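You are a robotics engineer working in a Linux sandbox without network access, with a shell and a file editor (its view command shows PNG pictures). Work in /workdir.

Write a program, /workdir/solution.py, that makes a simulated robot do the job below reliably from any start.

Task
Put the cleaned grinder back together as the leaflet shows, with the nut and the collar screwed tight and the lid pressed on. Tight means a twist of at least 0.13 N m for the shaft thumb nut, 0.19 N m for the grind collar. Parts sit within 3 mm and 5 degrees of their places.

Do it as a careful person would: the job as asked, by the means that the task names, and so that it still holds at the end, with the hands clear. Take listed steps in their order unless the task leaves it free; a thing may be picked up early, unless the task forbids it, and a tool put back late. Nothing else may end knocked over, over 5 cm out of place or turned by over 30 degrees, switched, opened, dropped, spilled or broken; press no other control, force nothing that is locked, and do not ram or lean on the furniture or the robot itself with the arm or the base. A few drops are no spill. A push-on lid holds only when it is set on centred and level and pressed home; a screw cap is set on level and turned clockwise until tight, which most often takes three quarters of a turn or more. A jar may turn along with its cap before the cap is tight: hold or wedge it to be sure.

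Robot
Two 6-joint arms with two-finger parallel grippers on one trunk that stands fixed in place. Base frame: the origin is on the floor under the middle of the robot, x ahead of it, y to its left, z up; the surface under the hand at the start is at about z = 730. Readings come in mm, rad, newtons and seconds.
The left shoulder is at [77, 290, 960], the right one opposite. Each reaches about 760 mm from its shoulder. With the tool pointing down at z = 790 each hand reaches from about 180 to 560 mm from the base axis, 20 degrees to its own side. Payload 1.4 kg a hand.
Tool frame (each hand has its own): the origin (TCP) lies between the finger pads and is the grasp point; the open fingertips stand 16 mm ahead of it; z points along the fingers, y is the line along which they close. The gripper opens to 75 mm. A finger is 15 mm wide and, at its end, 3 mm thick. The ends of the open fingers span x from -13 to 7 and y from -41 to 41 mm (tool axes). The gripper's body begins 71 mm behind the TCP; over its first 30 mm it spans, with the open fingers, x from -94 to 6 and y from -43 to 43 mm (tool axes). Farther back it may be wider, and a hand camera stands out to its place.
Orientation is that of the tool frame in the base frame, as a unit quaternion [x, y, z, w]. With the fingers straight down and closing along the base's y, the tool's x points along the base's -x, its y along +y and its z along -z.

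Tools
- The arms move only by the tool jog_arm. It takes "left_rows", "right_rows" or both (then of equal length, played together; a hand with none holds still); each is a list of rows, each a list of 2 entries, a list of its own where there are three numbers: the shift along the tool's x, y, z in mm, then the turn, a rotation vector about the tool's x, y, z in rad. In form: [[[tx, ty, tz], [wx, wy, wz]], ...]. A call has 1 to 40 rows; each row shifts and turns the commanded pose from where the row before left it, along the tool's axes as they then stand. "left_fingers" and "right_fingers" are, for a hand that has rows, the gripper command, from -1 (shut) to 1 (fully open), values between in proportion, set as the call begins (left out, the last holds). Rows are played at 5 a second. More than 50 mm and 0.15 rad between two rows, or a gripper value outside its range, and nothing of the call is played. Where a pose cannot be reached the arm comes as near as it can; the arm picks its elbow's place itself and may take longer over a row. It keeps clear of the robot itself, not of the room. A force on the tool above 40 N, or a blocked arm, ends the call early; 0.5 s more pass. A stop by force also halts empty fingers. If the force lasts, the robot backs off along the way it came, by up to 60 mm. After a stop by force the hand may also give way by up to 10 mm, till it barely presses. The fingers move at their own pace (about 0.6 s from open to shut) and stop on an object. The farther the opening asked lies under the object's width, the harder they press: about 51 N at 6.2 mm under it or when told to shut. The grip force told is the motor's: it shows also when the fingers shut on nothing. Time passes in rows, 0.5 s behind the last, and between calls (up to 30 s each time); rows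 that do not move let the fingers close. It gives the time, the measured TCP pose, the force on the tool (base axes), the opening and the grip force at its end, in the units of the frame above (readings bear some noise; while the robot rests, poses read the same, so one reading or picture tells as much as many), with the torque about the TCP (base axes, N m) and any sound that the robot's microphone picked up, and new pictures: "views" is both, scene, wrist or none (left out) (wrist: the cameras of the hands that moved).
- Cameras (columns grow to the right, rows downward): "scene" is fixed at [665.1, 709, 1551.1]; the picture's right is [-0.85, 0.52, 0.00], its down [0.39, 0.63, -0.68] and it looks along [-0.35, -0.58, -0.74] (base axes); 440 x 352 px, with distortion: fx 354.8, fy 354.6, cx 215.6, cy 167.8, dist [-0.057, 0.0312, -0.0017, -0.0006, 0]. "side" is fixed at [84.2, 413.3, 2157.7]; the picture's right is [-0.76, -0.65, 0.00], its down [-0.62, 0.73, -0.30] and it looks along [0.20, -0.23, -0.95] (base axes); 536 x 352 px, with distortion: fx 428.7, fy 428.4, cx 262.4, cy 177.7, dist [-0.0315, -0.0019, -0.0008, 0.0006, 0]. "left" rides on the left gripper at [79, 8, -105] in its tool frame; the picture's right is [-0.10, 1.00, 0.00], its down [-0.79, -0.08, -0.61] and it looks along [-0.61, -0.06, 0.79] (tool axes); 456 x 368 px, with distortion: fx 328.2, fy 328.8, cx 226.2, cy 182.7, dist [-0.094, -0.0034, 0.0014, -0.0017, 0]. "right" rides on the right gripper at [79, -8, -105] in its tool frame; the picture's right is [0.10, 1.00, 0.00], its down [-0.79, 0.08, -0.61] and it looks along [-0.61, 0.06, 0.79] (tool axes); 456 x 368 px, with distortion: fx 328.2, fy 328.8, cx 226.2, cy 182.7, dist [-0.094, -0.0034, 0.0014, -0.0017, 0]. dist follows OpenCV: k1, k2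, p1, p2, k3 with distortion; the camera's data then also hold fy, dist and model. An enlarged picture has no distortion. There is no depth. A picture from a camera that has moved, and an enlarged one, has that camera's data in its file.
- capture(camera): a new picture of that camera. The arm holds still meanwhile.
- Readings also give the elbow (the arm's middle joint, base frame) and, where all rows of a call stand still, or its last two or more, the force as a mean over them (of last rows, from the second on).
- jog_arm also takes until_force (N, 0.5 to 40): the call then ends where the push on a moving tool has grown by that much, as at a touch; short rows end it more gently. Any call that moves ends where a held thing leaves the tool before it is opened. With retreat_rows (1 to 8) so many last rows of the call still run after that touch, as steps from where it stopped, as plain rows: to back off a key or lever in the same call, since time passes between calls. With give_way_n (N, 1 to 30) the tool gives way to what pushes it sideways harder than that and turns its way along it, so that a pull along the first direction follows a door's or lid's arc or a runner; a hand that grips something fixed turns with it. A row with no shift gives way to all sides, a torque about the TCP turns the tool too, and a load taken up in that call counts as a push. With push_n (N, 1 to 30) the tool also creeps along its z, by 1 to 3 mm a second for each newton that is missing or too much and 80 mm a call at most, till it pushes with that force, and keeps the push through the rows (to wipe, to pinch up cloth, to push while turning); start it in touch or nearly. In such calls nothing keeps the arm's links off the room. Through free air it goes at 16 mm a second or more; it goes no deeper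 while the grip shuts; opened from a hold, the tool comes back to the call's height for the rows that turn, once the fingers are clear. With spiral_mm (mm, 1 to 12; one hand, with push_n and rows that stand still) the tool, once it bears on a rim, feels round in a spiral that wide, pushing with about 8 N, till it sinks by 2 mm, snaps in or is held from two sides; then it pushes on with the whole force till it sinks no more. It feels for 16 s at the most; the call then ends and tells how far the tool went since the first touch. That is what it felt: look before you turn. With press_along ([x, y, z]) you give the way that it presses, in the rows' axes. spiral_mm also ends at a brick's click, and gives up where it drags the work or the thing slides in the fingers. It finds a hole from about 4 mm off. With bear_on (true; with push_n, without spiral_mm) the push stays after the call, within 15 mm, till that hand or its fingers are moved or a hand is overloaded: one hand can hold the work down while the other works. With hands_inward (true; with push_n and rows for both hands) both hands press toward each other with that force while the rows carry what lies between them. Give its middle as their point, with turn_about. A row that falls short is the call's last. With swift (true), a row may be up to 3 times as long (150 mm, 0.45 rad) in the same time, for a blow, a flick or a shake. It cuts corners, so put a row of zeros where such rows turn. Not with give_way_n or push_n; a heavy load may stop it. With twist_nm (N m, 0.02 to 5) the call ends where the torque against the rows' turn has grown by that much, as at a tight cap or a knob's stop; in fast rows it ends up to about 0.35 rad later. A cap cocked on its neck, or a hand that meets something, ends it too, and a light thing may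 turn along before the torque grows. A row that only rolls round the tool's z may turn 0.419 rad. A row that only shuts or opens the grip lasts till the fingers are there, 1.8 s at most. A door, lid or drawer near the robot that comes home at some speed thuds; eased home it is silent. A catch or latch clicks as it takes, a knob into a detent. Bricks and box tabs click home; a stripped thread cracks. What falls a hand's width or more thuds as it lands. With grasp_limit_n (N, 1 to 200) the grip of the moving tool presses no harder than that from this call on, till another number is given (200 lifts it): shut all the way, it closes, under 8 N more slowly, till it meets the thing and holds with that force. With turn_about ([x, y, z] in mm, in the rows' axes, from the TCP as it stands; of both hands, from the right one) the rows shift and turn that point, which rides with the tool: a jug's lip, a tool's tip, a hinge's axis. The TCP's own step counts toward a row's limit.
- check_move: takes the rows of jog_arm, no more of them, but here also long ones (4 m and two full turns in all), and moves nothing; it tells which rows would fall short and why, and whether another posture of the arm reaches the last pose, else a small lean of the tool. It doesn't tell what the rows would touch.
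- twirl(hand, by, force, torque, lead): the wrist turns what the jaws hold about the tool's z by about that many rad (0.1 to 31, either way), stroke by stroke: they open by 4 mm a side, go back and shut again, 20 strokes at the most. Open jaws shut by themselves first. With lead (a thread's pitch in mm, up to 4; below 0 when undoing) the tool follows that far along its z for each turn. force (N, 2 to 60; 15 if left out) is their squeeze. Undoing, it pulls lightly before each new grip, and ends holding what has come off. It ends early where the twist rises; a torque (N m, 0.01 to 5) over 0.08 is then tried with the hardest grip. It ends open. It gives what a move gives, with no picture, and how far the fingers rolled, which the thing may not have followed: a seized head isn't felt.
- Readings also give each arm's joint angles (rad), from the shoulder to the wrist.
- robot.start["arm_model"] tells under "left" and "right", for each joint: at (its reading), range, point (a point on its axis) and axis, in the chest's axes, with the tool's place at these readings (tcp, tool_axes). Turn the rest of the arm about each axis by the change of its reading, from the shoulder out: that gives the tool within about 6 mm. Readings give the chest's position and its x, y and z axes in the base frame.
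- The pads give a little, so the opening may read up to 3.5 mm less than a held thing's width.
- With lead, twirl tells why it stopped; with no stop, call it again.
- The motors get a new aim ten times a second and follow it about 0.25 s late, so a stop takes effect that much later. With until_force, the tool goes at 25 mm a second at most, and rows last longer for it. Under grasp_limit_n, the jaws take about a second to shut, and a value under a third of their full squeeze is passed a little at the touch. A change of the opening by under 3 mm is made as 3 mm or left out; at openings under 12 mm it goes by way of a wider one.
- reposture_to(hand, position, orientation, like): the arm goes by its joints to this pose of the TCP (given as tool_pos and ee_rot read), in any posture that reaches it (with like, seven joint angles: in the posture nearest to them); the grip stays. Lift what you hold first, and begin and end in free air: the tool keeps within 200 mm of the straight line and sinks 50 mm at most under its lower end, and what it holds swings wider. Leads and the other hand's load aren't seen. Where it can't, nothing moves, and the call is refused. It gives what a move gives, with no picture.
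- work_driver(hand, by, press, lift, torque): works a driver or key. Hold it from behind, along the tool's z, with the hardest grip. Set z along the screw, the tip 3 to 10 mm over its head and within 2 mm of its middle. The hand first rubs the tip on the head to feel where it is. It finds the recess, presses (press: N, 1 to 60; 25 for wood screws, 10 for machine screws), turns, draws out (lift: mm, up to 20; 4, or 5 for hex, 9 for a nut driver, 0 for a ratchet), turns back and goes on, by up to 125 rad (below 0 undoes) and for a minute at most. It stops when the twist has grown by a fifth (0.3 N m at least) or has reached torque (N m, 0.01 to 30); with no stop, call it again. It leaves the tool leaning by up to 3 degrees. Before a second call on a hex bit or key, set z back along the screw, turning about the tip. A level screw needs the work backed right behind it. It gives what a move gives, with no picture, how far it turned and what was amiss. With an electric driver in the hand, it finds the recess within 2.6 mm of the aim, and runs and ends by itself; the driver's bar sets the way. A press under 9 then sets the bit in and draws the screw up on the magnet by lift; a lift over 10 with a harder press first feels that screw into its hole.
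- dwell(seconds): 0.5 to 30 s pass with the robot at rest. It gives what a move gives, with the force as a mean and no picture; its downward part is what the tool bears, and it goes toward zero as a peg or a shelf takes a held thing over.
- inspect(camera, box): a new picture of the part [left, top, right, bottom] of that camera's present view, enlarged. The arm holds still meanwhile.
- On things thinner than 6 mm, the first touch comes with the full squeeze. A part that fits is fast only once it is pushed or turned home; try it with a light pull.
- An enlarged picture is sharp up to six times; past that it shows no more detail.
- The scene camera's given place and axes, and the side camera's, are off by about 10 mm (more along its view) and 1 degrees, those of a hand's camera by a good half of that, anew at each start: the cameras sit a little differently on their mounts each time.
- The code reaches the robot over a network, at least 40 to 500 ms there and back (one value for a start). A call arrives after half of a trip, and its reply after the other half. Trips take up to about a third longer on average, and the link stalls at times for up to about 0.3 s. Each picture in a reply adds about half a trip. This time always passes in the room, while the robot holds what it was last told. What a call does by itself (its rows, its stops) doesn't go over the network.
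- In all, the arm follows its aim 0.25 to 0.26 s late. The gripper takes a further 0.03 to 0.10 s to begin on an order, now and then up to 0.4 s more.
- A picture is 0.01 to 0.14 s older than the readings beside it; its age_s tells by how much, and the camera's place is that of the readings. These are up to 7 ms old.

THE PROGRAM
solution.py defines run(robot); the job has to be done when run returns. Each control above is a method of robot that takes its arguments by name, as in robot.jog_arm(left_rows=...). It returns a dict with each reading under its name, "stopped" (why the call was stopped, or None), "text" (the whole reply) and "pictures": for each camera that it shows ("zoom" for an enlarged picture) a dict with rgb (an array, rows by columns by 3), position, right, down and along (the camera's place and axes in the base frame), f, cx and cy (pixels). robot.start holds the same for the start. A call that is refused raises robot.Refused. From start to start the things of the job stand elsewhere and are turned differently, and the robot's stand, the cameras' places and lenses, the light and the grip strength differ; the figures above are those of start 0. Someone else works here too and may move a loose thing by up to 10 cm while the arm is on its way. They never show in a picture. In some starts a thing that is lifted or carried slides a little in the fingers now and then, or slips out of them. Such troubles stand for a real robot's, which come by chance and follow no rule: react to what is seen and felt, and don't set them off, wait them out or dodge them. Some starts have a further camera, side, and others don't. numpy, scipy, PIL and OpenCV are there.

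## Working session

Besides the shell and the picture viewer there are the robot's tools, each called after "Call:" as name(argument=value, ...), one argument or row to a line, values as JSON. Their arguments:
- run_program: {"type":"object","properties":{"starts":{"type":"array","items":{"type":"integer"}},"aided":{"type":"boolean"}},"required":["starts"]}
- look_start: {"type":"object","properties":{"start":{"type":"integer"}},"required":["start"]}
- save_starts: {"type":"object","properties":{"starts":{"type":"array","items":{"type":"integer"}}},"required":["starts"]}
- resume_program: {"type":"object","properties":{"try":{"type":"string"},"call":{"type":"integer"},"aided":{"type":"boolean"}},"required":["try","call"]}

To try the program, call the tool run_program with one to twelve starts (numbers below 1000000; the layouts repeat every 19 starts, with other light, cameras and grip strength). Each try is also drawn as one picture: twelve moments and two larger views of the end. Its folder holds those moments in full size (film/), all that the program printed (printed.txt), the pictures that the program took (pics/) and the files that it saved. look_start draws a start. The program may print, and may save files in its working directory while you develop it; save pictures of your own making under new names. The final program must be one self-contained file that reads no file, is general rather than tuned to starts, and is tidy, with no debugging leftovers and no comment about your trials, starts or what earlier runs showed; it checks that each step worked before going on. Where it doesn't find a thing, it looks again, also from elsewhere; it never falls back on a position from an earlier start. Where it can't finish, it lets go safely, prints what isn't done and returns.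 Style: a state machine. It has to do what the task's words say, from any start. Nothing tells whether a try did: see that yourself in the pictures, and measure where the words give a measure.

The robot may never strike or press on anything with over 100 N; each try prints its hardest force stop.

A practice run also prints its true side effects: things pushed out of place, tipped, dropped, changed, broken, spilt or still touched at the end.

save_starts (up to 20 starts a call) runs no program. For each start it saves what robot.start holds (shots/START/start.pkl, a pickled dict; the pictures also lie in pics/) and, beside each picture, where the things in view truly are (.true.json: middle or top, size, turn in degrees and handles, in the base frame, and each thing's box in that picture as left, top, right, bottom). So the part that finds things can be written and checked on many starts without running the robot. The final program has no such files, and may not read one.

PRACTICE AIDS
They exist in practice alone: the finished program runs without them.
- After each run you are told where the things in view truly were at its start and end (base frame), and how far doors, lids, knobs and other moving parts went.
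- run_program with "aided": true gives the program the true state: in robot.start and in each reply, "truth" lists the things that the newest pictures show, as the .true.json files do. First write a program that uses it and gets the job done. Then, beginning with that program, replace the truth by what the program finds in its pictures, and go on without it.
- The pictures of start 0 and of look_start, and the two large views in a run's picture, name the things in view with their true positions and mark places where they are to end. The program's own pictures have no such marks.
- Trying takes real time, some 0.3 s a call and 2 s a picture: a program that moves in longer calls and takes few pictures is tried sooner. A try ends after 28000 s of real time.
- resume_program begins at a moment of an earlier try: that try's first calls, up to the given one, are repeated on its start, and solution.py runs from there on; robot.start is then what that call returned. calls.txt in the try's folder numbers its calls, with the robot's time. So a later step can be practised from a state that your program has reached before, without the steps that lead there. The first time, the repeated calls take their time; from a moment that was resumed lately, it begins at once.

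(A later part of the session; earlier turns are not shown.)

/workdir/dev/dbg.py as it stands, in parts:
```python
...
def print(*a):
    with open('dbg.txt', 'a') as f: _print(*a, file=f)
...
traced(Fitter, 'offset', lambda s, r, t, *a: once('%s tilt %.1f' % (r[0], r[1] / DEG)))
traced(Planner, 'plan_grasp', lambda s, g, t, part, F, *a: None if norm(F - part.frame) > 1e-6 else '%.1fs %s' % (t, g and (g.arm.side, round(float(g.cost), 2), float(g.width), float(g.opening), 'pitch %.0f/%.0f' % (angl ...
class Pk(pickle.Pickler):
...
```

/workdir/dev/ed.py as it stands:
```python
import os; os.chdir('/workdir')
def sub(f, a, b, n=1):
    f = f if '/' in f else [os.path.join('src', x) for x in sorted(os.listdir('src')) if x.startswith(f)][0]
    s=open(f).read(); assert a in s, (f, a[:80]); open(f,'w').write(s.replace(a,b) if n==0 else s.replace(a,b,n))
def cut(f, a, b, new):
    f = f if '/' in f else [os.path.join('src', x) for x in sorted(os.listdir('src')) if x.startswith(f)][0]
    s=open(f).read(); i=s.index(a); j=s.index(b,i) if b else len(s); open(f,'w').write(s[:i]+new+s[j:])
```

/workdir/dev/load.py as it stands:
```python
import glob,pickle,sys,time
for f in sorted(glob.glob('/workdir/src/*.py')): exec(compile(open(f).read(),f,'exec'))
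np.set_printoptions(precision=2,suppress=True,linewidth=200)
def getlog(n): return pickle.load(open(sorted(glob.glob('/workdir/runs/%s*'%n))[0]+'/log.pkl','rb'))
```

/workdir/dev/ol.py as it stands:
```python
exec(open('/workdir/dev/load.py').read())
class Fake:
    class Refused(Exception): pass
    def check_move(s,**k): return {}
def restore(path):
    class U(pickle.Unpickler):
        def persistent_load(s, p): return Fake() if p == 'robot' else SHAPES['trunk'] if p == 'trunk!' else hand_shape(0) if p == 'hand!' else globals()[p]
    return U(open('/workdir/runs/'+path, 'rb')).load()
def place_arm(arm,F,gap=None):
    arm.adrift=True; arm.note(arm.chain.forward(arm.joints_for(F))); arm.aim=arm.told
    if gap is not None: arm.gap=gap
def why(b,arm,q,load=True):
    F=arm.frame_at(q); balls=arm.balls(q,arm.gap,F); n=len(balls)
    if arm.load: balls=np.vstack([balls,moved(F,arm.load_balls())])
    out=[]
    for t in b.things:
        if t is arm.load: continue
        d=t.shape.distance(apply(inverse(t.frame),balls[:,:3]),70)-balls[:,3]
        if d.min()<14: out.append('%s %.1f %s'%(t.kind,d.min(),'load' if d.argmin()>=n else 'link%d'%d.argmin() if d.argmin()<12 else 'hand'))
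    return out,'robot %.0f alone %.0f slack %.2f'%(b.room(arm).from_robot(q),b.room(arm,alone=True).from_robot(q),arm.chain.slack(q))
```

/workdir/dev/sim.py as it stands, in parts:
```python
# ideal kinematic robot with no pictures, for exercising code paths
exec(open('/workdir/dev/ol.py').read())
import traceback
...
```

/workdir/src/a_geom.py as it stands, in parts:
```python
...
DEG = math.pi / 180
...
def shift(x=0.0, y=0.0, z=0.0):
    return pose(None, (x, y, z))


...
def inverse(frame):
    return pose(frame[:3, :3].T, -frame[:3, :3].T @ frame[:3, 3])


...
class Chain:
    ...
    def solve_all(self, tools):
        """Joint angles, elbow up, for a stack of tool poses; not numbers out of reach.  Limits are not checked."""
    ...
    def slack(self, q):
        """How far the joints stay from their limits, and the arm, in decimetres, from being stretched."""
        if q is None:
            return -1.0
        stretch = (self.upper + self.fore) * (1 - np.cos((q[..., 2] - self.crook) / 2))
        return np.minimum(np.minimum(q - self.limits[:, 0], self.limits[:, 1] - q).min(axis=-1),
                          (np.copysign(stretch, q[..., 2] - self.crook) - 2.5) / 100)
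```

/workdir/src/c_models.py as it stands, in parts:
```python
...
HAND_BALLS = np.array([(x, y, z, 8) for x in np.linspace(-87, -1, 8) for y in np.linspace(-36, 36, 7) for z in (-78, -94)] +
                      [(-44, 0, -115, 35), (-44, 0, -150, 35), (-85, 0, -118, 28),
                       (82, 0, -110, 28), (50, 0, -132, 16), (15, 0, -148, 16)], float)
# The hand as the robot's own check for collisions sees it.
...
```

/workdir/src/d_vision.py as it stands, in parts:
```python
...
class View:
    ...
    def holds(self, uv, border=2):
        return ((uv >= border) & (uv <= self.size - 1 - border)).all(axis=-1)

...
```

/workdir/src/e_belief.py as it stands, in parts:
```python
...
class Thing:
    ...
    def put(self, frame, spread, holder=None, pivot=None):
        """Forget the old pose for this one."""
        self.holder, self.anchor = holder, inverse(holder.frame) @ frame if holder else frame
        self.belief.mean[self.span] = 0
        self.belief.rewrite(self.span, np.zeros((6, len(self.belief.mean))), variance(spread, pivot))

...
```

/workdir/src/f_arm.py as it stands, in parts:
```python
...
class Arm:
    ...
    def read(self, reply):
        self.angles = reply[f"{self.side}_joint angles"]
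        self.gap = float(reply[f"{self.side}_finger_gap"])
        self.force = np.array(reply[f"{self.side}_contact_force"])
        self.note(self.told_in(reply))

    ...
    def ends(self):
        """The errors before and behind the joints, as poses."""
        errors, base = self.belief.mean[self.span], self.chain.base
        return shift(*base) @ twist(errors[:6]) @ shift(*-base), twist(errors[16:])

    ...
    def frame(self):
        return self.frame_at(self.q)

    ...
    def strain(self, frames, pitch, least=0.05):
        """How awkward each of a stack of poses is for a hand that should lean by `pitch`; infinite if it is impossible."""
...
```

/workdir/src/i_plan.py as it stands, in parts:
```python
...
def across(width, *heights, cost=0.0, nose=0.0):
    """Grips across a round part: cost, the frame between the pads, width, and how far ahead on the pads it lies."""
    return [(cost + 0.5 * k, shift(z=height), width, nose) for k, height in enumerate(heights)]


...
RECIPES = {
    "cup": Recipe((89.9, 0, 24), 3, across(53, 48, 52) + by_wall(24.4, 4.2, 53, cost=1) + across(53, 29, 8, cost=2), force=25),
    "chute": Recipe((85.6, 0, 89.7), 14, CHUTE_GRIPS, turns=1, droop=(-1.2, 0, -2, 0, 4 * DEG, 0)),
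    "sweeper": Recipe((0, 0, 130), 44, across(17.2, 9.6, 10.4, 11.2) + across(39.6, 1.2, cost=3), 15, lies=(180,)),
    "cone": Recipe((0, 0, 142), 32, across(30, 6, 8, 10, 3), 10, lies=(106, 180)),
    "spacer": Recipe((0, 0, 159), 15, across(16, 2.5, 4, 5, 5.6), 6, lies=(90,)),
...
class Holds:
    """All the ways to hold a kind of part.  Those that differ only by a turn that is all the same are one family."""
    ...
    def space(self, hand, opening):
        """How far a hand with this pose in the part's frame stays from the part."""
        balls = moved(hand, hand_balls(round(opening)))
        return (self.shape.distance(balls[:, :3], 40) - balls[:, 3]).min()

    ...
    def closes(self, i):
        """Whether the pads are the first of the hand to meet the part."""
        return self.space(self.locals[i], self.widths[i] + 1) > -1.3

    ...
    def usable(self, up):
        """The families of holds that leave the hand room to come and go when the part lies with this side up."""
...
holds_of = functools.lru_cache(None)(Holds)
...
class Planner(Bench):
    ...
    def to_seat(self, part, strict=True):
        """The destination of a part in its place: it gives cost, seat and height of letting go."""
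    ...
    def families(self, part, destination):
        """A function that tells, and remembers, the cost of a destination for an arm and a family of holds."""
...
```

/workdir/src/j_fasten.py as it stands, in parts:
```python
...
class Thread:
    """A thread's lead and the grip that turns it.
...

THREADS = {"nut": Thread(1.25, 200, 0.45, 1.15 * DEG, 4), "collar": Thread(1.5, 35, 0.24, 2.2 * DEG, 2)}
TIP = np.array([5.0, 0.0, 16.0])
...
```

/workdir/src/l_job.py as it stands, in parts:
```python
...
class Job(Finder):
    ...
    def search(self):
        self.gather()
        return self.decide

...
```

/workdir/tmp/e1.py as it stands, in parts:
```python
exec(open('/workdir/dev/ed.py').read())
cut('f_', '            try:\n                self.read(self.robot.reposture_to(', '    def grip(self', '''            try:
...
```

```bash
cd /workdir; cat > tmp/lags.py <<'EOF'
import glob,re,sys
import numpy as np
kind=sys.argv[1]
for d in sorted(glob.glob('/workdir/runs/04[0-9]_*')+glob.glob('/workdir/runs/05[0-9]_*')):
    if len(sys.argv)>2 and not re.search(sys.argv[2],d): continue
    try: L=open(d+'/dbg.txt').read().split('\n')
    except: continue
    on=False; out=[]; yaw=None; easy=[]
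    for l in L:
        if l.startswith('=='):
            if on: print(d[-11:],pitch,'easy %.1f'%(np.median(easy) if easy else 0),' '.join(out[-22:]))
            on=l.startswith('== tighten '+kind); out=[]; easy=[]; yaw=None
        if not on: continue
        m=re.search(r'plan_strokes.*(pitch \d+)',l)
        if m: pitch=m.group(1)
        m=re.search(r'turn \[\s*(\S+)\s+(\S+?)\s*\].*\], (-?[\d.]+), \d+\)\]',l)
        if m:
            a,b,y=map(float,m.groups()); cmd=np.degrees(a-b); dy=None if yaw is None else (yaw-y)%360; yaw=y
            if cmd<0: out.append('|')
        m=re.search(r'^\s+lag (\S+)',l)
        if m:
            if cmd>30: easy.append(float(m.group(1)))
            dy=dy if dy is None or dy<300 else dy-360
            out.append('%.1f%s'%(float(m.group(1)),'' if dy is None or dy>cmd-4 else '(%d)'%dy))
EOF
python3 tmp/lags.py collar | cut -c1-200
```

```text
/040_start2 pitch 5 easy 0.7 0.6 0.8 | 1.0 1.0 1.1 0.7 1.0 1.1 1.1 0.8 0.9 0.9 1.0 | 1.1 0.9 1.0 2.1 6.0(0) | 5.3(0)
/040_start4 pitch 50 easy 1.1 1.6 1.3 1.2 1.1 0.8 0.9 | 1.0 1.4 0.9 1.0 0.9 1.1 | 1.4 1.1 1.4 3.2 3.5(7) | 1.5(0) 3.9(1)
/040_start5 pitch 40 easy 1.3 0.7 0.8 1.1 1.4 1.3 1.2 | 1.2 1.5 1.3 0.7 1.1 0.9 1.6 1.8 2.3(8) | 3.3(4) 1.8(0) 3.7(0) | 3.5(1)
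/040_start7 pitch 5 easy 0.8 0.8 | 0.8 | 0.8 | 0.7 | 0.6 0.8 1.0 0.8 1.0 0.7 1.0 0.9 1.6 2.3 4.4(7) | 1.8(0) 5.4(0)
042_start11 pitch 15 easy 0.5 0.0 0.4 0.4 0.2 0.1 | 0.8 0.5 0.6 0.8 0.7 0.7 0.8 0.9 0.8 0.6 0.4 | 2.8(1) 5.0(0) | 3.2(0)
042_start13 pitch 15 easy 0.6 | 0.5 | 0.5 | 0.7 | 0.7 | 0.7 0.6 0.7 0.3 0.3 0.3 0.5 1.4 1.7 4.5(6) | 2.9(0) 4.9(0)
042_start14 pitch 5 easy 0.7 0.6 0.5 0.8 0.6 0.6 0.5 0.8 0.7 | 0.4 0.8 0.7 0.4 0.7 0.6 0.6 0.7 1.4 2.3 3.2 | 3.6(0)
042_start16 pitch 25 easy 0.6 0.6 | 0.7 | 0.6 | 0.7 0.4 0.8 0.5 0.9 0.6 0.7 0.2 0.8 0.7 | 2.4(6) 4.3(0) | 2.6(0) 3.8(0)
042_start17 pitch 50 easy 1.1 1.4 1.3 1.4 0.9 1.2 | 1.4 1.1 1.1 1.1 1.3 1.2 1.3 | 1.2 1.9 2.7(7) 4.1 | 3.3(1) 1.5(0) 3.8(4)
/042_start3 pitch 5 easy 0.8 0.6 | 0.8 | 0.6 | 1.0 0.9 0.9 0.9 1.0 1.0 0.7 1.1 0.9 0.7 | 1.2 5.4(0) | 2.3(0) 5.7(0)
/042_start6 pitch 45 easy 1.1 1.2 1.1 1.3 0.9 | 1.2 0.9 1.1 0.9 0.7 0.9 1.3 0.8 1.2 | 1.7 1.4(2) 3.3(1) | 2.5(0) 1.7(0) 3.4(0)
/042_start9 pitch 10 easy 0.6 0.8 | 0.4 0.7 0.8 0.7 0.6 0.6 0.8 0.5 0.9 0.4 0.8 | 0.6 0.3 0.9 0.7 0.6 5.6(4) | 4.8(0)
044_start11 pitch 15 easy 0.7 0.5 0.9 0.4 0.8 0.6 0.6 | 0.7 1.0 0.7 0.9 0.5 0.3 0.5 0.6 1.3 2.0 2.4(6) | 6.3(0) | 6.2(0)
044_start14 pitch 5 easy 0.8 0.6 0.7 0.7 0.8 1.0 0.3 0.8 0.8 | 0.6 0.6 0.4 0.7 0.8 0.6 0.7 0.9 1.4 2.1 3.7 | 3.6(0)
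044_start16 pitch 25 easy 0.5 0.3 | 0.4 | 0.7 | 0.9 0.7 1.0 0.9 0.4 0.7 0.7 1.2 1.4 0.7(2) | 1.6(0) 4.8(0) | 1.6(0) 4.8(0)
/044_start3 pitch 5 easy 0.8 0.7 | 0.9 | 0.8 | 0.9 | 0.8 0.8 1.2 0.9 0.8 1.1 0.9 1.0 1.8 2.6 | 5.1(0) | 4.8(0)
/048_start0 pitch 30 easy 0.8 | 0.7 | 0.8 | 0.7 | 0.4 | 1.1 | 1.2 | 0.8 | 1.3(117) | 1.7(7) 3.6(0) | 2.4(0) 3.6(1)
/048_start1 pitch 15 easy 0.5 0.8 0.6 0.5 0.4 0.5 0.4 | 1.0 0.7 0.7 0.9 0.7 0.7 0.7 0.5 0.5 0.8 | 1.6 3.6 | 4.7(6)
048_start12 pitch 5 easy 1.1 1.1 1.1 1.0 1.1 1.0 0.8 | 1.0 1.0 1.1 0.8 0.9 1.0 1.0 0.8 0.8 1.3 | 1.9 4.5 | 5.7(7)
048_start15 pitch 15 easy 0.5 0.4 0.2 0.6 0.4 | 0.6 0.6 0.6 0.8 0.7 0.8 0.6 0.7 0.8 0.6 | 1.6 2.3(9) 4.0(6) | 1.4(0) 3.8(3)
048_start17 pitch 50 easy 1.2 0.9 | 1.1 1.2 1.1 1.3 0.8 1.2 1.1 1.2 | 1.1 1.1 1.5 2.0 2.6(8) 3.0(2) 3.5(4) | 3.0(0) 1.6(0) 3.7(0)
048_start18 pitch 20 easy 1.0 1.1 1.3 0.9 0.8 0.8 | 1.1 1.2 0.8 1.1 1.2 1.1 1.4 1.1 1.3 1.1 0.9 | 2.4 3.4 | 5.0(5)
048_start21 pitch 5 easy 0.7 | 0.7 | 0.8 | 0.6 | 0.5 0.9 0.7 0.7 0.7 0.9 0.6 0.7 0.5 0.3 0.3 | 4.1(3) | 4.0(0)
/048_start7 pitch 5 easy 0.7 1.0 1.3 0.7 1.1 0.5 | 0.7 0.8 0.7 0.9 0.7 0.8 0.8 0.6 1.2 1.0 | 1.9 2.3(0) 4.7(0) | 5.1(0)
/048_start8 pitch 50 easy 1.1 3.2(0) 1.5(0) 2.4(0) 1.9(1) | 3.0(0) 1.5(0) 2.8(0) 1.7(0) | 3.0(0) 1.9(0) 2.6(0) 1.4(1) | 3.1(0) 1.6(0) 3.1(0) 1.1(0) | 3.0(0) 4.0(8)
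```

```bash
cd /workdir; python3 tmp/lags.py nut | cut -c1-200
```

```text
/040_start0 pitch 30 easy 0.4 1.0 0.5 0.5 0.6 0.4 | 1.1 0.8 0.8 0.7 0.4 | 0.9 0.9 1.3 2.5(15) | 1.6(0) | 1.7(3) | 1.7(0)
/040_start2 pitch 5 easy 0.4 | 0.7 | 0.5 0.3 0.4 0.7 0.6 0.4 | 0.5 1.0 0.6 0.7 1.1 2.5(12) | 2.8(3) | 3.0(0) | 2.7(0)
/040_start4 pitch 50 easy 0.9 0.9 1.1 | 1.3 0.8 1.2 1.4 | 1.2 1.1 1.2 1.2 | 1.5 1.7 2.4(9) | 2.1(7) | 2.5(1) | 2.3(0)
/040_start5 pitch 40 easy 0.9 | 1.2 1.0 1.1 0.8 1.1 | 0.8 0.7 1.1 1.5 1.8(15) | 2.7(0) | 2.4(1) | 2.4(0) | 1.8(6) 1.9(0) 2.4(0)
/040_start7 pitch 5 easy 0.6 | 0.7 | 0.3 0.5 0.8 0.8 0.8 0.8 | 0.6 0.6 0.6 0.7 1.1 2.3(15) | 2.9(3) | 2.2(0) | 2.9(1)
042_start11 pitch 15 easy 0.4 0.6 | 0.8 | 0.5 0.7 0.6 0.2 0.4 0.4 | 0.7 0.7 0.8 0.7 1.9 | 2.4(7) | 1.8(3) | 1.9(3)
042_start13 pitch 10 easy 0.5 0.5 0.2 | 0.1 0.4 0.5 0.4 0.6 0.6 | 0.3 0.5 0.5 0.7 1.3 2.1(7) | 2.4(3) | 2.6(0) | 2.8(1)
042_start14 pitch 5 easy 0.5 | 0.6 | 0.6 0.7 0.3 0.7 0.7 0.2 | 0.8 0.6 0.3 0.6 1.1 2.3(17) | 2.9(3) | 2.8(1) | 2.9(0)
042_start16 pitch 20 easy 0.4 0.3 | 0.7 0.4 0.4 0.5 0.7 | 0.7 0.4 0.5 0.6 0.2 | 0.5 1.6 | 2.8(15) | 2.9(0) | 2.5(0)
042_start17 pitch 45 easy 0.8 | 1.5 1.1 0.7 1.1 | 1.1 0.9 1.2 0.7 | 1.4 2.4 | 2.5(5) | 1.6(5) 1.8(2) 2.4(9) | 1.5(1) 2.2(0)
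/042_start3 pitch 5 easy 0.6 | 0.9 | 0.9 0.9 0.6 0.6 0.7 0.4 | 0.5 0.8 0.9 0.6 1.3 2.6(18) | 3.2(2) | 3.0(1) | 3.3(0)
/042_start6 pitch 40 easy 0.6 | 1.3(15) 1.4(5) 1.9(0) | 1.4(1) 1.7(4) 1.1(1) 0.8(0) | 1.4(5) 1.5(11) 1.6(11) 0.9(0) | 2.0(0) | 1.4(0) 1.9(0) | 1.8(0) 2.0(0)
/042_start8 pitch 50 easy 0.7 0.8 | 1.7(6) 2.0(11) | 1.3(1) 1.6(0) 0.6(1) | 1.7(0) 1.8(0) 0.8(1) | 1.8(0) 1.8(1) 1.1(0) | 1.9(0) | 2.0(1) | 2.1(0)
/042_start9 pitch 5 easy 0.4 0.3 -0.0 | 0.7 0.3 0.5 0.4 0.7 0.3 | 0.5 0.4 0.3 0.2 0.9 2.4(16) | 3.1(2) | 3.1(1) | 2.9(0)
/048_start0 pitch 30 easy 0.3 | 0.6 | 0.3 | 0.5 | 0.7 0.5 0.7 0.6 -0.1 | 0.8 0.9 1.8 | 2.2(8) | 2.5(1) | 2.1(1)
/048_start1 pitch 10 easy 0.5 0.4 0.4 0.4 0.4 | 0.4 0.7 1.0 1.5(17) 2.6(7) | 1.3(0) 1.3(0) 2.0(1) | 1.3(0) 1.2(1) 1.8(0) | 1.3(0) 1.6(1) 2.1(0)
048_start12 pitch 5 easy 0.8 0.9 0.8 0.6 0.8 0.9 0.7 | 0.6 0.8 0.8 0.8 1.1 1.6 | 1.9(8) 3.5(9) | 3.0(1) | 3.1(0) | 3.2(1)
048_start15 pitch 15 easy 0.4 | 0.7 0.6 0.5 0.2 0.3 0.1 | 0.4 0.4 0.5 0.5 1.6 | 1.5(1) 1.7(4) | 1.3(1) 1.7(0) | 1.3(0) 1.8(0)
048_start17 pitch 50 easy 0.7 1.3 0.9 0.7 0.6 | 1.3 0.6 0.9 0.9 | 1.0 0.7 1.2 0.8(14) | 1.9(14) | 1.9(2) | 2.0(1) | 2.1(1)
048_start18 pitch 15 easy 0.4 0.6 0.7 | 0.5 0.3 0.7 0.8 0.7 | 0.4 0.6 1.5 2.7(15) | 1.5(0) 1.6(1) 1.8(1) | 1.6(0) 1.9(1) | 1.6(0)
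048_start21 pitch 5 easy 0.6 | 0.4 | 0.3 0.2 0.2 0.5 0.2 0.4 | 0.5 0.2 0.1 0.7 1.4 2.9(14) | 3.4(1) | 2.1(11) | 2.1(0)
/048_start7 pitch 5 easy 0.7 | 0.8 | 0.7 0.5 0.4 0.7 0.9 0.5 | 0.5 0.8 0.6 0.8 1.3 2.2(17) | 2.6(3) | 2.7(1) | 2.5(0)
/048_start8 pitch 50 easy 0.8 0.6 0.6 | 0.8 0.8 0.2 | 0.7 0.3 0.2 | 1.1 1.1 1.2 | 2.3(13) | 2.3(3) | 2.5(0) | 2.1(1)
```

```bash
cd /workdir; export OMP_NUM_THREADS=1 OPENBLAS_NUM_THREADS=1; cat > tmp/b8.py <<'EOF'
exec(open('/workdir/dev/ol.py').read())
b=restore('048_start8/cp_14.pkl')
print(b.body.frame, b.arms[0].chain.limits, b.arms[0].chain.base, b.arms[0].chain.upper, b.arms[0].chain.fore)
for kind in ('bellows','lid'):
    part=next(p for p in b.parts if p.kind==kind); holds=holds_of(kind); r=RECIPES[kind]
    seats=b.seats(part); top=shift(z=r.guide+5+22)
    for arm in b.arms:
        for i in sorted(set(holds.families.tolist())):
            g=holds.grips[i][:3,3]; p=math.degrees(math.atan2(-holds.unturned[i][2,0],-holds.unturned[i][2,2]))
            fr=b.body.frame@seats@top@holds.locals[i]
            stand,drift=arm.ends()
            q=arm.chain.solve_all(inverse(stand)@fr@inverse(drift))
            s=np.nan_to_num(arm.chain.slack(q),nan=-9)
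            if s.max()>0 and -100<p<100 and g[2]>5:
                k=s.argmax(); c=arm.strain(fr,r.pitch,0.07)
                print(kind,arm.side,g,'pitch %.0f'%p,'slack %.3f'%s.max(),q[k],'along %.2f side %.2f'%(fr[k,2,2],fr[k,2,1]),'strain %.1f'%c.min(),'closes',holds.closes(i),'usable',i in holds.usable((0,0,1)), (b.to_seat(part)(arm,holds.locals[i],holds.widths[i]) or [None])[0])
    if kind=='bellows': b.expect=None; part.put(b.body.frame@seats[0],[1]*6,b.body)
EOF
python3 tmp/b8.py
```

```text
[[  0.     0.99   0.12 545.11]
 [ -1.     0.01  -0.     8.14]
 [ -0.    -0.12   0.99 736.54]
 [  0.     0.     0.     1.  ]] [[-2.58  3.02]
 [-1.54  2.06]
 [ 0.03  3.05]
 [-1.54  1.54]
 [ 0.03  3.11]
 [-2.06  2.06]] [ 60.  300.  919.1] 263.97532073077633 252.26553404878996
bellows left [ 0.  24.3 33.5] pitch -60 slack 0.022 [0.24 1.05 0.63 1.2  0.54 2.04] along -0.50 side 0.12 strain inf closes False usable False None
bellows left [ 0.  24.3 33.5] pitch 50 slack 0.082 [0.51 0.84 0.65 0.92 1.71 0.21] along -0.73 side -0.03 strain 1.7 closes False usable False 1.704243221762968
bellows left [ 0.  24.3 33.5] pitch 55 slack 0.301 [0.45 0.71 0.95 0.64 1.47 0.01] along -0.66 side -0.06 strain 1.4 closes False usable False 1.3562364980239243
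bellows left [ 0.  24.3 33.5] pitch 60 slack 0.521 [0.45 0.61 1.17 0.43 1.47 0.01] along -0.59 side -0.06 strain 1.6 closes False usable False 1.6338701030321838
bellows left [ 0.  24.3 33.5] pitch 65 slack 0.735 [0.45 0.54 1.34 0.24 1.47 0.02] along -0.52 side -0.06 strain 1.9 closes False usable False 1.9111592644409419
bellows left [ 0.  24.3 33.5] pitch 70 slack 0.941 [0.45 0.49 1.48 0.06 1.48 0.03] along -0.44 side -0.06 strain 2.2 closes False usable False 2.188043240522287
bellows left [ 0.  24.3 33.5] pitch 75 slack 1.136 [ 0.45  0.46  1.61 -0.12  1.48  0.04] along -0.36 side -0.06 strain 2.5 closes False usable False 2.4644629861625478
bellows left [ 0.  24.3 33.5] pitch 80 slack 1.270 [ 0.55  0.44  1.71 -0.25  1.84  0.13] along -0.29 side -0.03 strain inf closes False usable False None
bellows left [ 0.  24.3 33.5] pitch 85 slack 1.103 [ 0.56  0.43  1.8  -0.43  1.85  0.1 ] along -0.20 side -0.03 strain inf closes False usable False None
bellows left [ 0.  24.3 33.5] pitch 90 slack 0.924 [ 0.56  0.44  1.88 -0.61  1.87  0.08] along -0.12 side -0.03 strain inf closes False usable False None
bellows left [ 0.  24.3 33.5] pitch 95 slack 0.805 [ 0.67  0.52  1.85 -0.73  2.24  0.04] along -0.03 side 0.00 strain inf closes False usable False None
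bellows left [  0.  -24.3  33.5] pitch -65 slack 0.020 [ 0.8   0.97  0.76  1.08  2.55 -2.04] along -0.51 side -0.06 strain 4.0 closes False usable False 4.047203157622574
bellows left [  0.  -24.3  33.5] pitch -60 slack 0.036 [ 0.79  1.05  0.55  1.27  2.47 -2.  ] along -0.59 side -0.06 strain inf closes False usable False None
bellows left [  0.  -24.3  33.5] pitch 50 slack 0.092 [ 0.49  0.83  0.67  0.9   1.3  -0.15] along -0.70 side -0.09 strain 1.7 closes False usable False 1.7448598578727808
bellows left [  0.  -24.3  33.5] pitch 55 slack 0.314 [ 0.48  0.69  0.97  0.65  1.28 -0.13] along -0.64 side -0.09 strain 1.4 closes False usable False 1.375672693346838
bellows left [  0.  -24.3  33.5] pitch 60 slack 0.532 [ 0.48  0.6   1.18  0.44  1.27 -0.1 ] along -0.57 side -0.09 strain 1.7 closes False usable False 1.6549520057211629
bellows left [  0.  -24.3  33.5] pitch 65 slack 0.746 [ 0.47  0.54  1.35  0.25  1.25 -0.08] along -0.50 side -0.09 strain 1.9 closes False usable False 1.9341902916112141
bellows left [  0.  -24.3  33.5] pitch 70 slack 0.951 [ 0.47  0.49  1.49  0.06  1.25 -0.05] along -0.42 side -0.09 strain 2.2 closes False usable False 2.2133236540923202
bellows left [  0.  -24.3  33.5] pitch 75 slack 1.146 [ 0.46  0.46  1.61 -0.12  1.24 -0.02] along -0.34 side -0.09 strain 2.5 closes False usable False 2.492282244066935
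bellows left [  0.  -24.3  33.5] pitch 80 slack 1.249 [ 0.56  0.44  1.71 -0.29  1.59  0.08] along -0.28 side -0.06 strain inf closes False usable False None
bellows left [  0.  -24.3  33.5] pitch 85 slack 1.149 [ 0.66  0.49  1.71 -0.39  1.95  0.13] along -0.20 side -0.03 strain inf closes False usable False None
bellows left [  0.  -24.3  33.5] pitch 90 slack 0.967 [ 0.67  0.5   1.79 -0.57  1.97  0.09] along -0.12 side -0.03 strain inf closes False usable False None
bellows left [  0.  -24.3  33.5] pitch 95 slack 0.786 [ 0.67  0.52  1.85 -0.75  1.98  0.06] along -0.03 side -0.03 strain inf closes False usable False None
bellows right [ 0.  24.3 33.5] pitch -65 slack 0.026 [ 0.81  1.02  0.67  1.12  2.56 -2.03] along -0.52 side 0.06 strain inf closes False usable False None
bellows right [ 0.  24.3 33.5] pitch 50 slack 0.037 [ 0.5   0.89  0.55  0.95  1.31 -0.14] along -0.70 side 0.09 strain inf closes False usable False None
bellows right [ 0.  24.3 33.5] pitch 55 slack 0.258 [ 0.5   0.73  0.91  0.67  1.29 -0.12] along -0.64 side 0.09 strain 1.3 closes False usable False 1.3488682020068263
bellows right [ 0.  24.3 33.5] pitch 60 slack 0.476 [ 0.49  0.63  1.13  0.46  1.28 -0.1 ] along -0.57 side 0.09 strain 1.6 closes False usable False 1.621373708125402
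bellows right [ 0.  24.3 33.5] pitch 65 slack 0.689 [ 0.49  0.56  1.3   0.26  1.27 -0.08] along -0.50 side 0.09 strain 1.9 closes False usable False 1.8934284546914424
bellows right [ 0.  24.3 33.5] pitch 70 slack 0.894 [ 0.48  0.51  1.45  0.07  1.26 -0.05] along -0.42 side 0.09 strain 2.2 closes False usable False 2.1650376570863195
bellows right [ 0.  24.3 33.5] pitch 75 slack 1.088 [ 0.48  0.48  1.58 -0.11  1.25 -0.02] along -0.34 side 0.09 strain 2.4 closes False usable False 2.436217396812468
bellows right [ 0.  24.3 33.5] pitch 80 slack 1.248 [ 0.58  0.46  1.68 -0.28  1.6   0.08] along -0.28 side 0.06 strain inf closes False usable False None
bellows right [ 0.  24.3 33.5] pitch 85 slack 1.147 [ 0.67  0.51  1.67 -0.38  1.96  0.12] along -0.20 side 0.03 strain inf closes False usable False None
bellows right [ 0.  24.3 33.5] pitch 90 slack 0.977 [ 0.68  0.52  1.75 -0.56  1.98  0.09] along -0.12 side 0.03 strain inf closes False usable False None
bellows right [ 0.  24.3 33.5] pitch 95 slack 0.796 [ 0.69  0.54  1.81 -0.74  1.99  0.05] along -0.03 side 0.03 strain inf closes False usable False None
bellows right [  0.  -24.3  33.5] pitch -60 slack 0.002 [0.25 1.07 0.58 1.2  0.54 2.06] along -0.50 side -0.12 strain inf closes False usable False None
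bellows right [  0.  -24.3  33.5] pitch 50 slack 0.026 [0.52 0.91 0.52 0.98 1.72 0.21] along -0.73 side 0.03 strain inf closes False usable False None
bellows right [  0.  -24.3  33.5] pitch 55 slack 0.245 [0.47 0.74 0.89 0.67 1.48 0.01] along -0.66 side 0.06 strain 1.3 closes False usable False 1.3408227765259646
bellows right [  0.  -24.3  33.5] pitch 60 slack 0.464 [0.47 0.64 1.12 0.45 1.48 0.02] along -0.59 side 0.06 strain 1.6 closes False usable False 1.6210442361876036
bellows right [  0.  -24.3  33.5] pitch 65 slack 0.678 [0.47 0.57 1.3  0.26 1.48 0.02] along -0.51 side 0.06 strain 1.9 closes False usable False 1.9000931891248793
bellows right [  0.  -24.3  33.5] pitch 70 slack 0.884 [0.47 0.51 1.45 0.07 1.49 0.03] along -0.44 side 0.06 strain 2.2 closes False usable False 2.1778069843299326
bellows right [  0.  -24.3  33.5] pitch 75 slack 1.078 [ 0.47  0.48  1.57 -0.11  1.49  0.04] along -0.36 side 0.06 strain 2.5 closes False usable False 2.4540324046209907
bellows right [  0.  -24.3  33.5] pitch 80 slack 1.250 [ 0.47  0.46  1.68 -0.29  1.49  0.05] along -0.28 side 0.06 strain inf closes False usable False None
bellows right [  0.  -24.3  33.5] pitch 85 slack 1.112 [ 0.57  0.45  1.77 -0.42  1.86  0.1 ] along -0.20 side 0.03 strain inf closes False usable False None
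bellows right [  0.  -24.3  33.5] pitch 90 slack 0.933 [ 0.58  0.46  1.84 -0.6   1.87  0.07] along -0.12 side 0.03 strain inf closes False usable False None
bellows right [  0.  -24.3  33.5] pitch 95 slack 0.811 [ 0.69  0.54  1.81 -0.72  2.25  0.03] along -0.03 side 0.00 strain inf closes False usable False None
lid left [ 0.   0.  11.5] pitch 50 slack 0.020 [0.5  0.9  0.5  0.98 1.5  0.03] along -0.72 side -0.06 strain inf closes True usable False None
lid left [ 0.   0.  11.5] pitch 55 slack 0.243 [0.5  0.72 0.89 0.69 1.51 0.04] along -0.66 side -0.06 strain 1.4 closes True usable False 1.5763170528866204
lid left [ 0.   0.  11.5] pitch 60 slack 0.464 [0.5  0.61 1.12 0.48 1.51 0.04] along -0.59 side -0.06 strain 1.6 closes True usable False 1.851626398748806
lid left [ 0.   0.  11.5] pitch 65 slack 0.680 [0.5  0.54 1.3  0.29 1.52 0.05] along -0.52 side -0.06 strain 1.9 closes True usable False 2.129521942481799
lid left [ 0.   0.  11.5] pitch 70 slack 0.887 [0.5  0.49 1.45 0.1  1.52 0.05] along -0.44 side -0.06 strain 2.2 closes True usable False 2.398066732893994
lid left [ 0.   0.  11.5] pitch 75 slack 1.085 [ 0.5   0.45  1.58 -0.08  1.53  0.06] along -0.36 side -0.06 strain 2.5 closes True usable False 2.6567390778804416
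lid left [ 0.   0.  11.5] pitch 80 slack 1.268 [ 0.5   0.43  1.69 -0.26  1.54  0.06] along -0.28 side -0.06 strain inf closes True usable False None
lid left [ 0.   0.  11.5] pitch 85 slack 1.161 [ 0.61  0.45  1.73 -0.37  1.9   0.12] along -0.20 side -0.03 strain inf closes True usable False None
lid left [ 0.   0.  11.5] pitch 90 slack 0.981 [ 0.62  0.45  1.81 -0.55  1.92  0.09] along -0.12 side -0.03 strain inf closes True usable False None
lid left [ 0.   0.  11.5] pitch 95 slack 0.825 [ 0.71  0.55  1.74 -0.66  2.28  0.05] along -0.03 side 0.00 strain inf closes True usable False None
lid left [ 0.  0. 13.] pitch 50 slack 0.011 [0.5  0.91 0.48 1.   1.5  0.03] along -0.72 side -0.06 strain inf closes True usable True None
lid left [ 0.  0. 13.] pitch 55 slack 0.234 [0.5  0.72 0.88 0.7  1.51 0.04] along -0.66 side -0.06 strain 1.4 closes True usable False 1.4457231543693851
lid left [ 0.  0. 13.] pitch 60 slack 0.455 [0.5  0.62 1.11 0.49 1.51 0.04] along -0.59 side -0.06 strain 1.6 closes True usable False 1.7210425420409734
lid left [ 0.  0. 13.] pitch 65 slack 0.671 [0.5  0.54 1.29 0.29 1.52 0.05] along -0.52 side -0.06 strain 1.9 closes True usable False 1.9988011836097368
lid left [ 0.  0. 13.] pitch 70 slack 0.879 [0.5  0.49 1.44 0.11 1.52 0.05] along -0.44 side -0.06 strain 2.2 closes True usable False 2.2495050724913925
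lid left [ 0.  0. 13.] pitch 75 slack 1.076 [ 0.5   0.45  1.57 -0.07  1.53  0.06] along -0.36 side -0.06 strain 2.5 closes True usable False 2.5143708575274326
lid left [ 0.  0. 13.] pitch 80 slack 1.260 [ 0.5   0.43  1.68 -0.25  1.53  0.06] along -0.28 side -0.06 strain inf closes True usable False None
lid left [ 0.  0. 13.] pitch 85 slack 1.167 [ 0.61  0.45  1.73 -0.37  1.9   0.12] along -0.20 side -0.03 strain inf closes True usable False None
lid left [ 0.  0. 13.] pitch 90 slack 0.986 [ 0.62  0.45  1.81 -0.55  1.92  0.09] along -0.12 side -0.03 strain inf closes True usable False None
lid left [ 0.  0. 13.] pitch 95 slack 0.825 [ 0.71  0.55  1.74 -0.66  2.28  0.05] along -0.03 side 0.00 strain inf closes True usable False None
lid right [ 0.   0.  11.5] pitch 55 slack 0.187 [0.51 0.76 0.82 0.72 1.52 0.04] along -0.66 side 0.06 strain 1.4 closes True usable False 1.6316275322237943
lid right [ 0.   0.  11.5] pitch 60 slack 0.407 [0.51 0.64 1.06 0.5  1.52 0.04] along -0.59 side 0.06 strain 1.6 closes True usable False 1.8503596223893308
lid right [ 0.   0.  11.5] pitch 65 slack 0.622 [0.52 0.56 1.25 0.3  1.53 0.05] along -0.51 side 0.06 strain 1.9 closes True usable False 2.1249017600335325
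lid right [ 0.   0.  11.5] pitch 70 slack 0.829 [0.52 0.51 1.41 0.11 1.53 0.05] along -0.44 side 0.06 strain 2.2 closes True usable False 2.3885849335576474
lid right [ 0.   0.  11.5] pitch 75 slack 1.026 [ 0.52  0.47  1.54 -0.07  1.54  0.06] along -0.36 side 0.06 strain 2.4 closes True usable False 2.641868954412109
lid right [ 0.   0.  11.5] pitch 80 slack 1.208 [ 0.52  0.45  1.65 -0.24  1.54  0.06] along -0.28 side 0.06 strain inf closes True usable False None
lid right [ 0.   0.  11.5] pitch 85 slack 1.170 [ 0.62  0.47  1.69 -0.37  1.91  0.11] along -0.20 side 0.03 strain inf closes True usable False None
lid right [ 0.   0.  11.5] pitch 90 slack 0.990 [ 0.63  0.47  1.78 -0.55  1.92  0.08] along -0.12 side 0.03 strain inf closes True usable False None
lid right [ 0.   0.  11.5] pitch 95 slack 0.821 [ 0.72  0.57  1.71 -0.65  2.29  0.04] along -0.03 side 0.00 strain inf closes True usable False None
lid right [ 0.  0. 13.] pitch 55 slack 0.178 [0.51 0.76 0.8  0.73 1.52 0.04] along -0.66 side 0.06 strain 1.5 closes True usable False 1.5464473658727895
lid right [ 0.  0. 13.] pitch 60 slack 0.398 [0.51 0.64 1.06 0.51 1.52 0.04] along -0.59 side 0.06 strain 1.6 closes True usable False 1.7197743289229255
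lid right [ 0.  0. 13.] pitch 65 slack 0.613 [0.52 0.57 1.25 0.31 1.53 0.05] along -0.51 side 0.06 strain 1.9 closes True usable False 1.9943259064077892
lid right [ 0.  0. 13.] pitch 70 slack 0.821 [0.52 0.51 1.4  0.12 1.53 0.05] along -0.44 side 0.06 strain 2.2 closes True usable False 2.240178624159352
lid right [ 0.  0. 13.] pitch 75 slack 1.017 [ 0.52  0.47  1.53 -0.06  1.54  0.06] along -0.36 side 0.06 strain 2.4 closes True usable False 2.499665527005372
lid right [ 0.  0. 13.] pitch 80 slack 1.200 [ 0.52  0.45  1.65 -0.24  1.54  0.06] along -0.28 side 0.06 strain inf closes True usable False None
lid right [ 0.  0. 13.] pitch 85 slack 1.176 [ 0.62  0.46  1.69 -0.36  1.91  0.11] along -0.20 side 0.03 strain inf closes True usable False None
lid right [ 0.  0. 13.] pitch 90 slack 0.995 [ 0.63  0.47  1.77 -0.54  1.92  0.08] along -0.12 side 0.03 strain inf closes True usable False None
lid right [ 0.  0. 13.] pitch 95 slack 0.821 [ 0.72  0.57  1.7  -0.65  2.29  0.04] along -0.03 side 0.00 strain inf closes True usable False None
```

```bash
cd /workdir; export OMP_NUM_THREADS=1 OPENBLAS_NUM_THREADS=1; grep -n '"lid"\|"bellows"' -A1 src/c_models.py | head; grep -n "def bellows" -A10 src/c_models.py; cat > tmp/e2.py <<'EOF'
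exec(open('/workdir/dev/ed.py').read())
sub('j_', '"collar": Thread(1.5, 35, 0.24, 2.2 * DEG, 2)', '"collar": Thread(1.5, 35, 0.24, 1.8 * DEG, 2)')
sub('c_', '''                      [(-44, 0, -115, 35), (-44, 0, -150, 35), (-85, 0, -118, 28),
                       (82, 0, -110, 28), (50, 0, -132, 16), (15, 0, -148, 16)], float)''', '''                      [(x, y, z, radius) for x, z, radius in ((71, -107, 19), (90, -112, 15)) for y in (-16, 0, 16)] +
                      [(-44, 0, -115, 35), (-44, 0, -150, 35), (-85, 0, -118, 28), (50, 0, -132, 16), (15, 0, -148, 16)], float)''')
EOF
python3 tmp/e2.py; cat > tmp/b8b.py <<'EOF'
exec(open('/workdir/dev/ol.py').read())
R=RECIPES['bellows']; R.grips=[(0,shift(y=24.3,z=h),7.4,n) for h in (33.5,35,36.5,38) for n in (0,3,5)]
R=RECIPES['lid']; R.grips=across(57,13,15,17)
for kind in ('bellows','lid'):
    H=Holds(kind); U=H.usable((0,0,1))
    for g in range(len(RECIPES[kind].grips)):
        out=[]
        for j in range(72):
            i=g*24*72+j; p=-180+5*j
            if 20<=p<=70: out.append('%d%s%s(%.1f)'%(p,'c' if H.closes(i) else '-','u' if i in U else '-',H.space(H.locals[i],H.widths[i]+1)))
        print(kind,RECIPES[kind].grips[g][1][2,3],RECIPES[kind].grips[g][3],' '.join(out))
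EOF
python3 tmp/b8b.py; ls runs/048_start0/film | head -20
```

```text
198:    "bellows": turned([(22.5, 0), (25, 0), (25, 6), (27.8, 6), (28, 38), (22.5, 38)], (3,), (0, 1, 3, 4, 5)),
199:    "lid": turned([(0, 0), (21.5, 0), (21.5, 5), (28.5, 5), (28.5, 15), (26.5, 18), (0, 18)], (3,), (1, 3, 4, 5)),
200-}
bellows 33.5 0 20--(-1.3) 25cu(-0.5) 30cu(-0.5) 35cu(-0.6) 40cu(-0.6) 45cu(-1.0) 50--(-2.0) 55--(-2.2) 60--(-2.6) 65--(-2.6) 70--(-2.6)
bellows 33.5 3 20--(-2.0) 25--(-1.8) 30--(-1.8) 35cu(-1.0) 40cu(-0.5) 45cu(-0.3) 50cu(-0.3) 55cu(-1.0) 60--(-1.5) 65--(-1.6) 70--(-3.1)
bellows 33.5 5 20--(-2.5) 25--(-2.2) 30c-(-1.2) 35c-(-1.2) 40cu(-0.5) 45cu(-0.3) 50cu(-0.3) 55cu(-0.3) 60cu(-0.3) 65c-(-1.0) 70c-(-1.2)
bellows 35.0 0 20cu(-0.5) 25cu(-0.5) 30cu(-0.5) 35cu(-0.5) 40cu(-0.6) 45cu(-0.6) 50cu(-0.9) 55--(-2.0) 60--(-2.2) 65--(-2.6) 70--(-2.6)
bellows 35.0 3 20--(-2.0) 25--(-1.5) 30cu(-0.5) 35cu(-0.5) 40cu(-0.3) 45cu(-0.3) 50cu(-0.3) 55cu(-0.3) 60cu(-0.5) 65--(-1.5) 70--(-1.6)
bellows 35.0 5 20--(-2.0) 25c-(-1.2) 30c-(-1.0) 35cu(-0.3) 40cu(-0.3) 45cu(-0.3) 50cu(-0.3) 55cu(-0.3) 60cu(-0.3) 65c-(-0.3) 70c-(-0.7)
bellows 36.5 0 20cu(-0.5) 25cu(-0.5) 30cu(-0.5) 35cu(-0.3) 40cu(-0.3) 45cu(-0.4) 50cu(-0.9) 55cu(-0.9) 60--(-1.5) 65--(-2.2) 70--(-2.6)
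bellows 36.5 3 20cu(-1.2) 25cu(-0.5) 30cu(-0.5) 35cu(-0.3) 40cu(-0.3) 45cu(-0.3) 50cu(-0.3) 55cu(-0.3) 60cu(-0.3) 65c-(-0.3) 70c-(-1.2)
bellows 36.5 5 20--(-1.5) 25cu(-0.5) 30cu(-0.3) 35cu(-0.3) 40cu(-0.3) 45cu(-0.3) 50cu(-0.3) 55cu(-0.3) 60cu(-0.3) 65c-(-0.3) 70c-(-0.3)
bellows 38.0 0 20cu(-0.5) 25cu(-0.3) 30cu(-0.3) 35cu(-0.3) 40cu(-0.3) 45cu(-0.3) 50cu(-0.3) 55cu(-0.9) 60cu(-0.6) 65c-(-1.2) 70--(-2.2)
bellows 38.0 3 20cu(-0.5) 25cu(-0.3) 30cu(-0.3) 35cu(-0.3) 40cu(-0.3) 45cu(-0.3) 50cu(-0.3) 55cu(-0.3) 60cu(-0.3) 65c-(-0.3) 70c-(-0.3)
bellows 38.0 5 20cu(-0.3) 25cu(-0.3) 30cu(-0.3) 35cu(-0.3) 40cu(-0.3) 45cu(-0.3) 50cu(-0.3) 55cu(-0.3) 60cu(-0.3) 65c-(-0.3) 70c-(-0.3)
lid 13.0 0.0 20cu(-0.1) 25cu(-0.1) 30cu(-0.1) 35cu(-0.1) 40cu(-0.1) 45cu(-0.1) 50cu(-0.1) 55c-(-0.1) 60c-(-0.1) 65c-(-0.1) 70c-(-0.1)
lid 15.0 0.0 20cu(-0.1) 25cu(-0.1) 30cu(-0.1) 35cu(-0.1) 40cu(-0.1) 45cu(-0.1) 50cu(-0.1) 55c-(-0.1) 60c-(-0.1) 65c-(-0.1) 70c-(-0.1)
lid 17.0 0.0 20cu(0.0) 25cu(-0.1) 30cu(-0.1) 35cu(-0.1) 40cu(-0.1) 45cu(-0.1) 50cu(-0.1) 55c-(-0.1) 60c-(-0.1) 65c-(-0.1) 70c-(-0.1)
00_0s.png
01_37s.png
02_111s.png
03_161s.png
04_224s.png
05_313s.png
06_488s.png
07_672s.png
08_869s.png
09_1018s.png
10_1189s.png
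11_1337s.png
```

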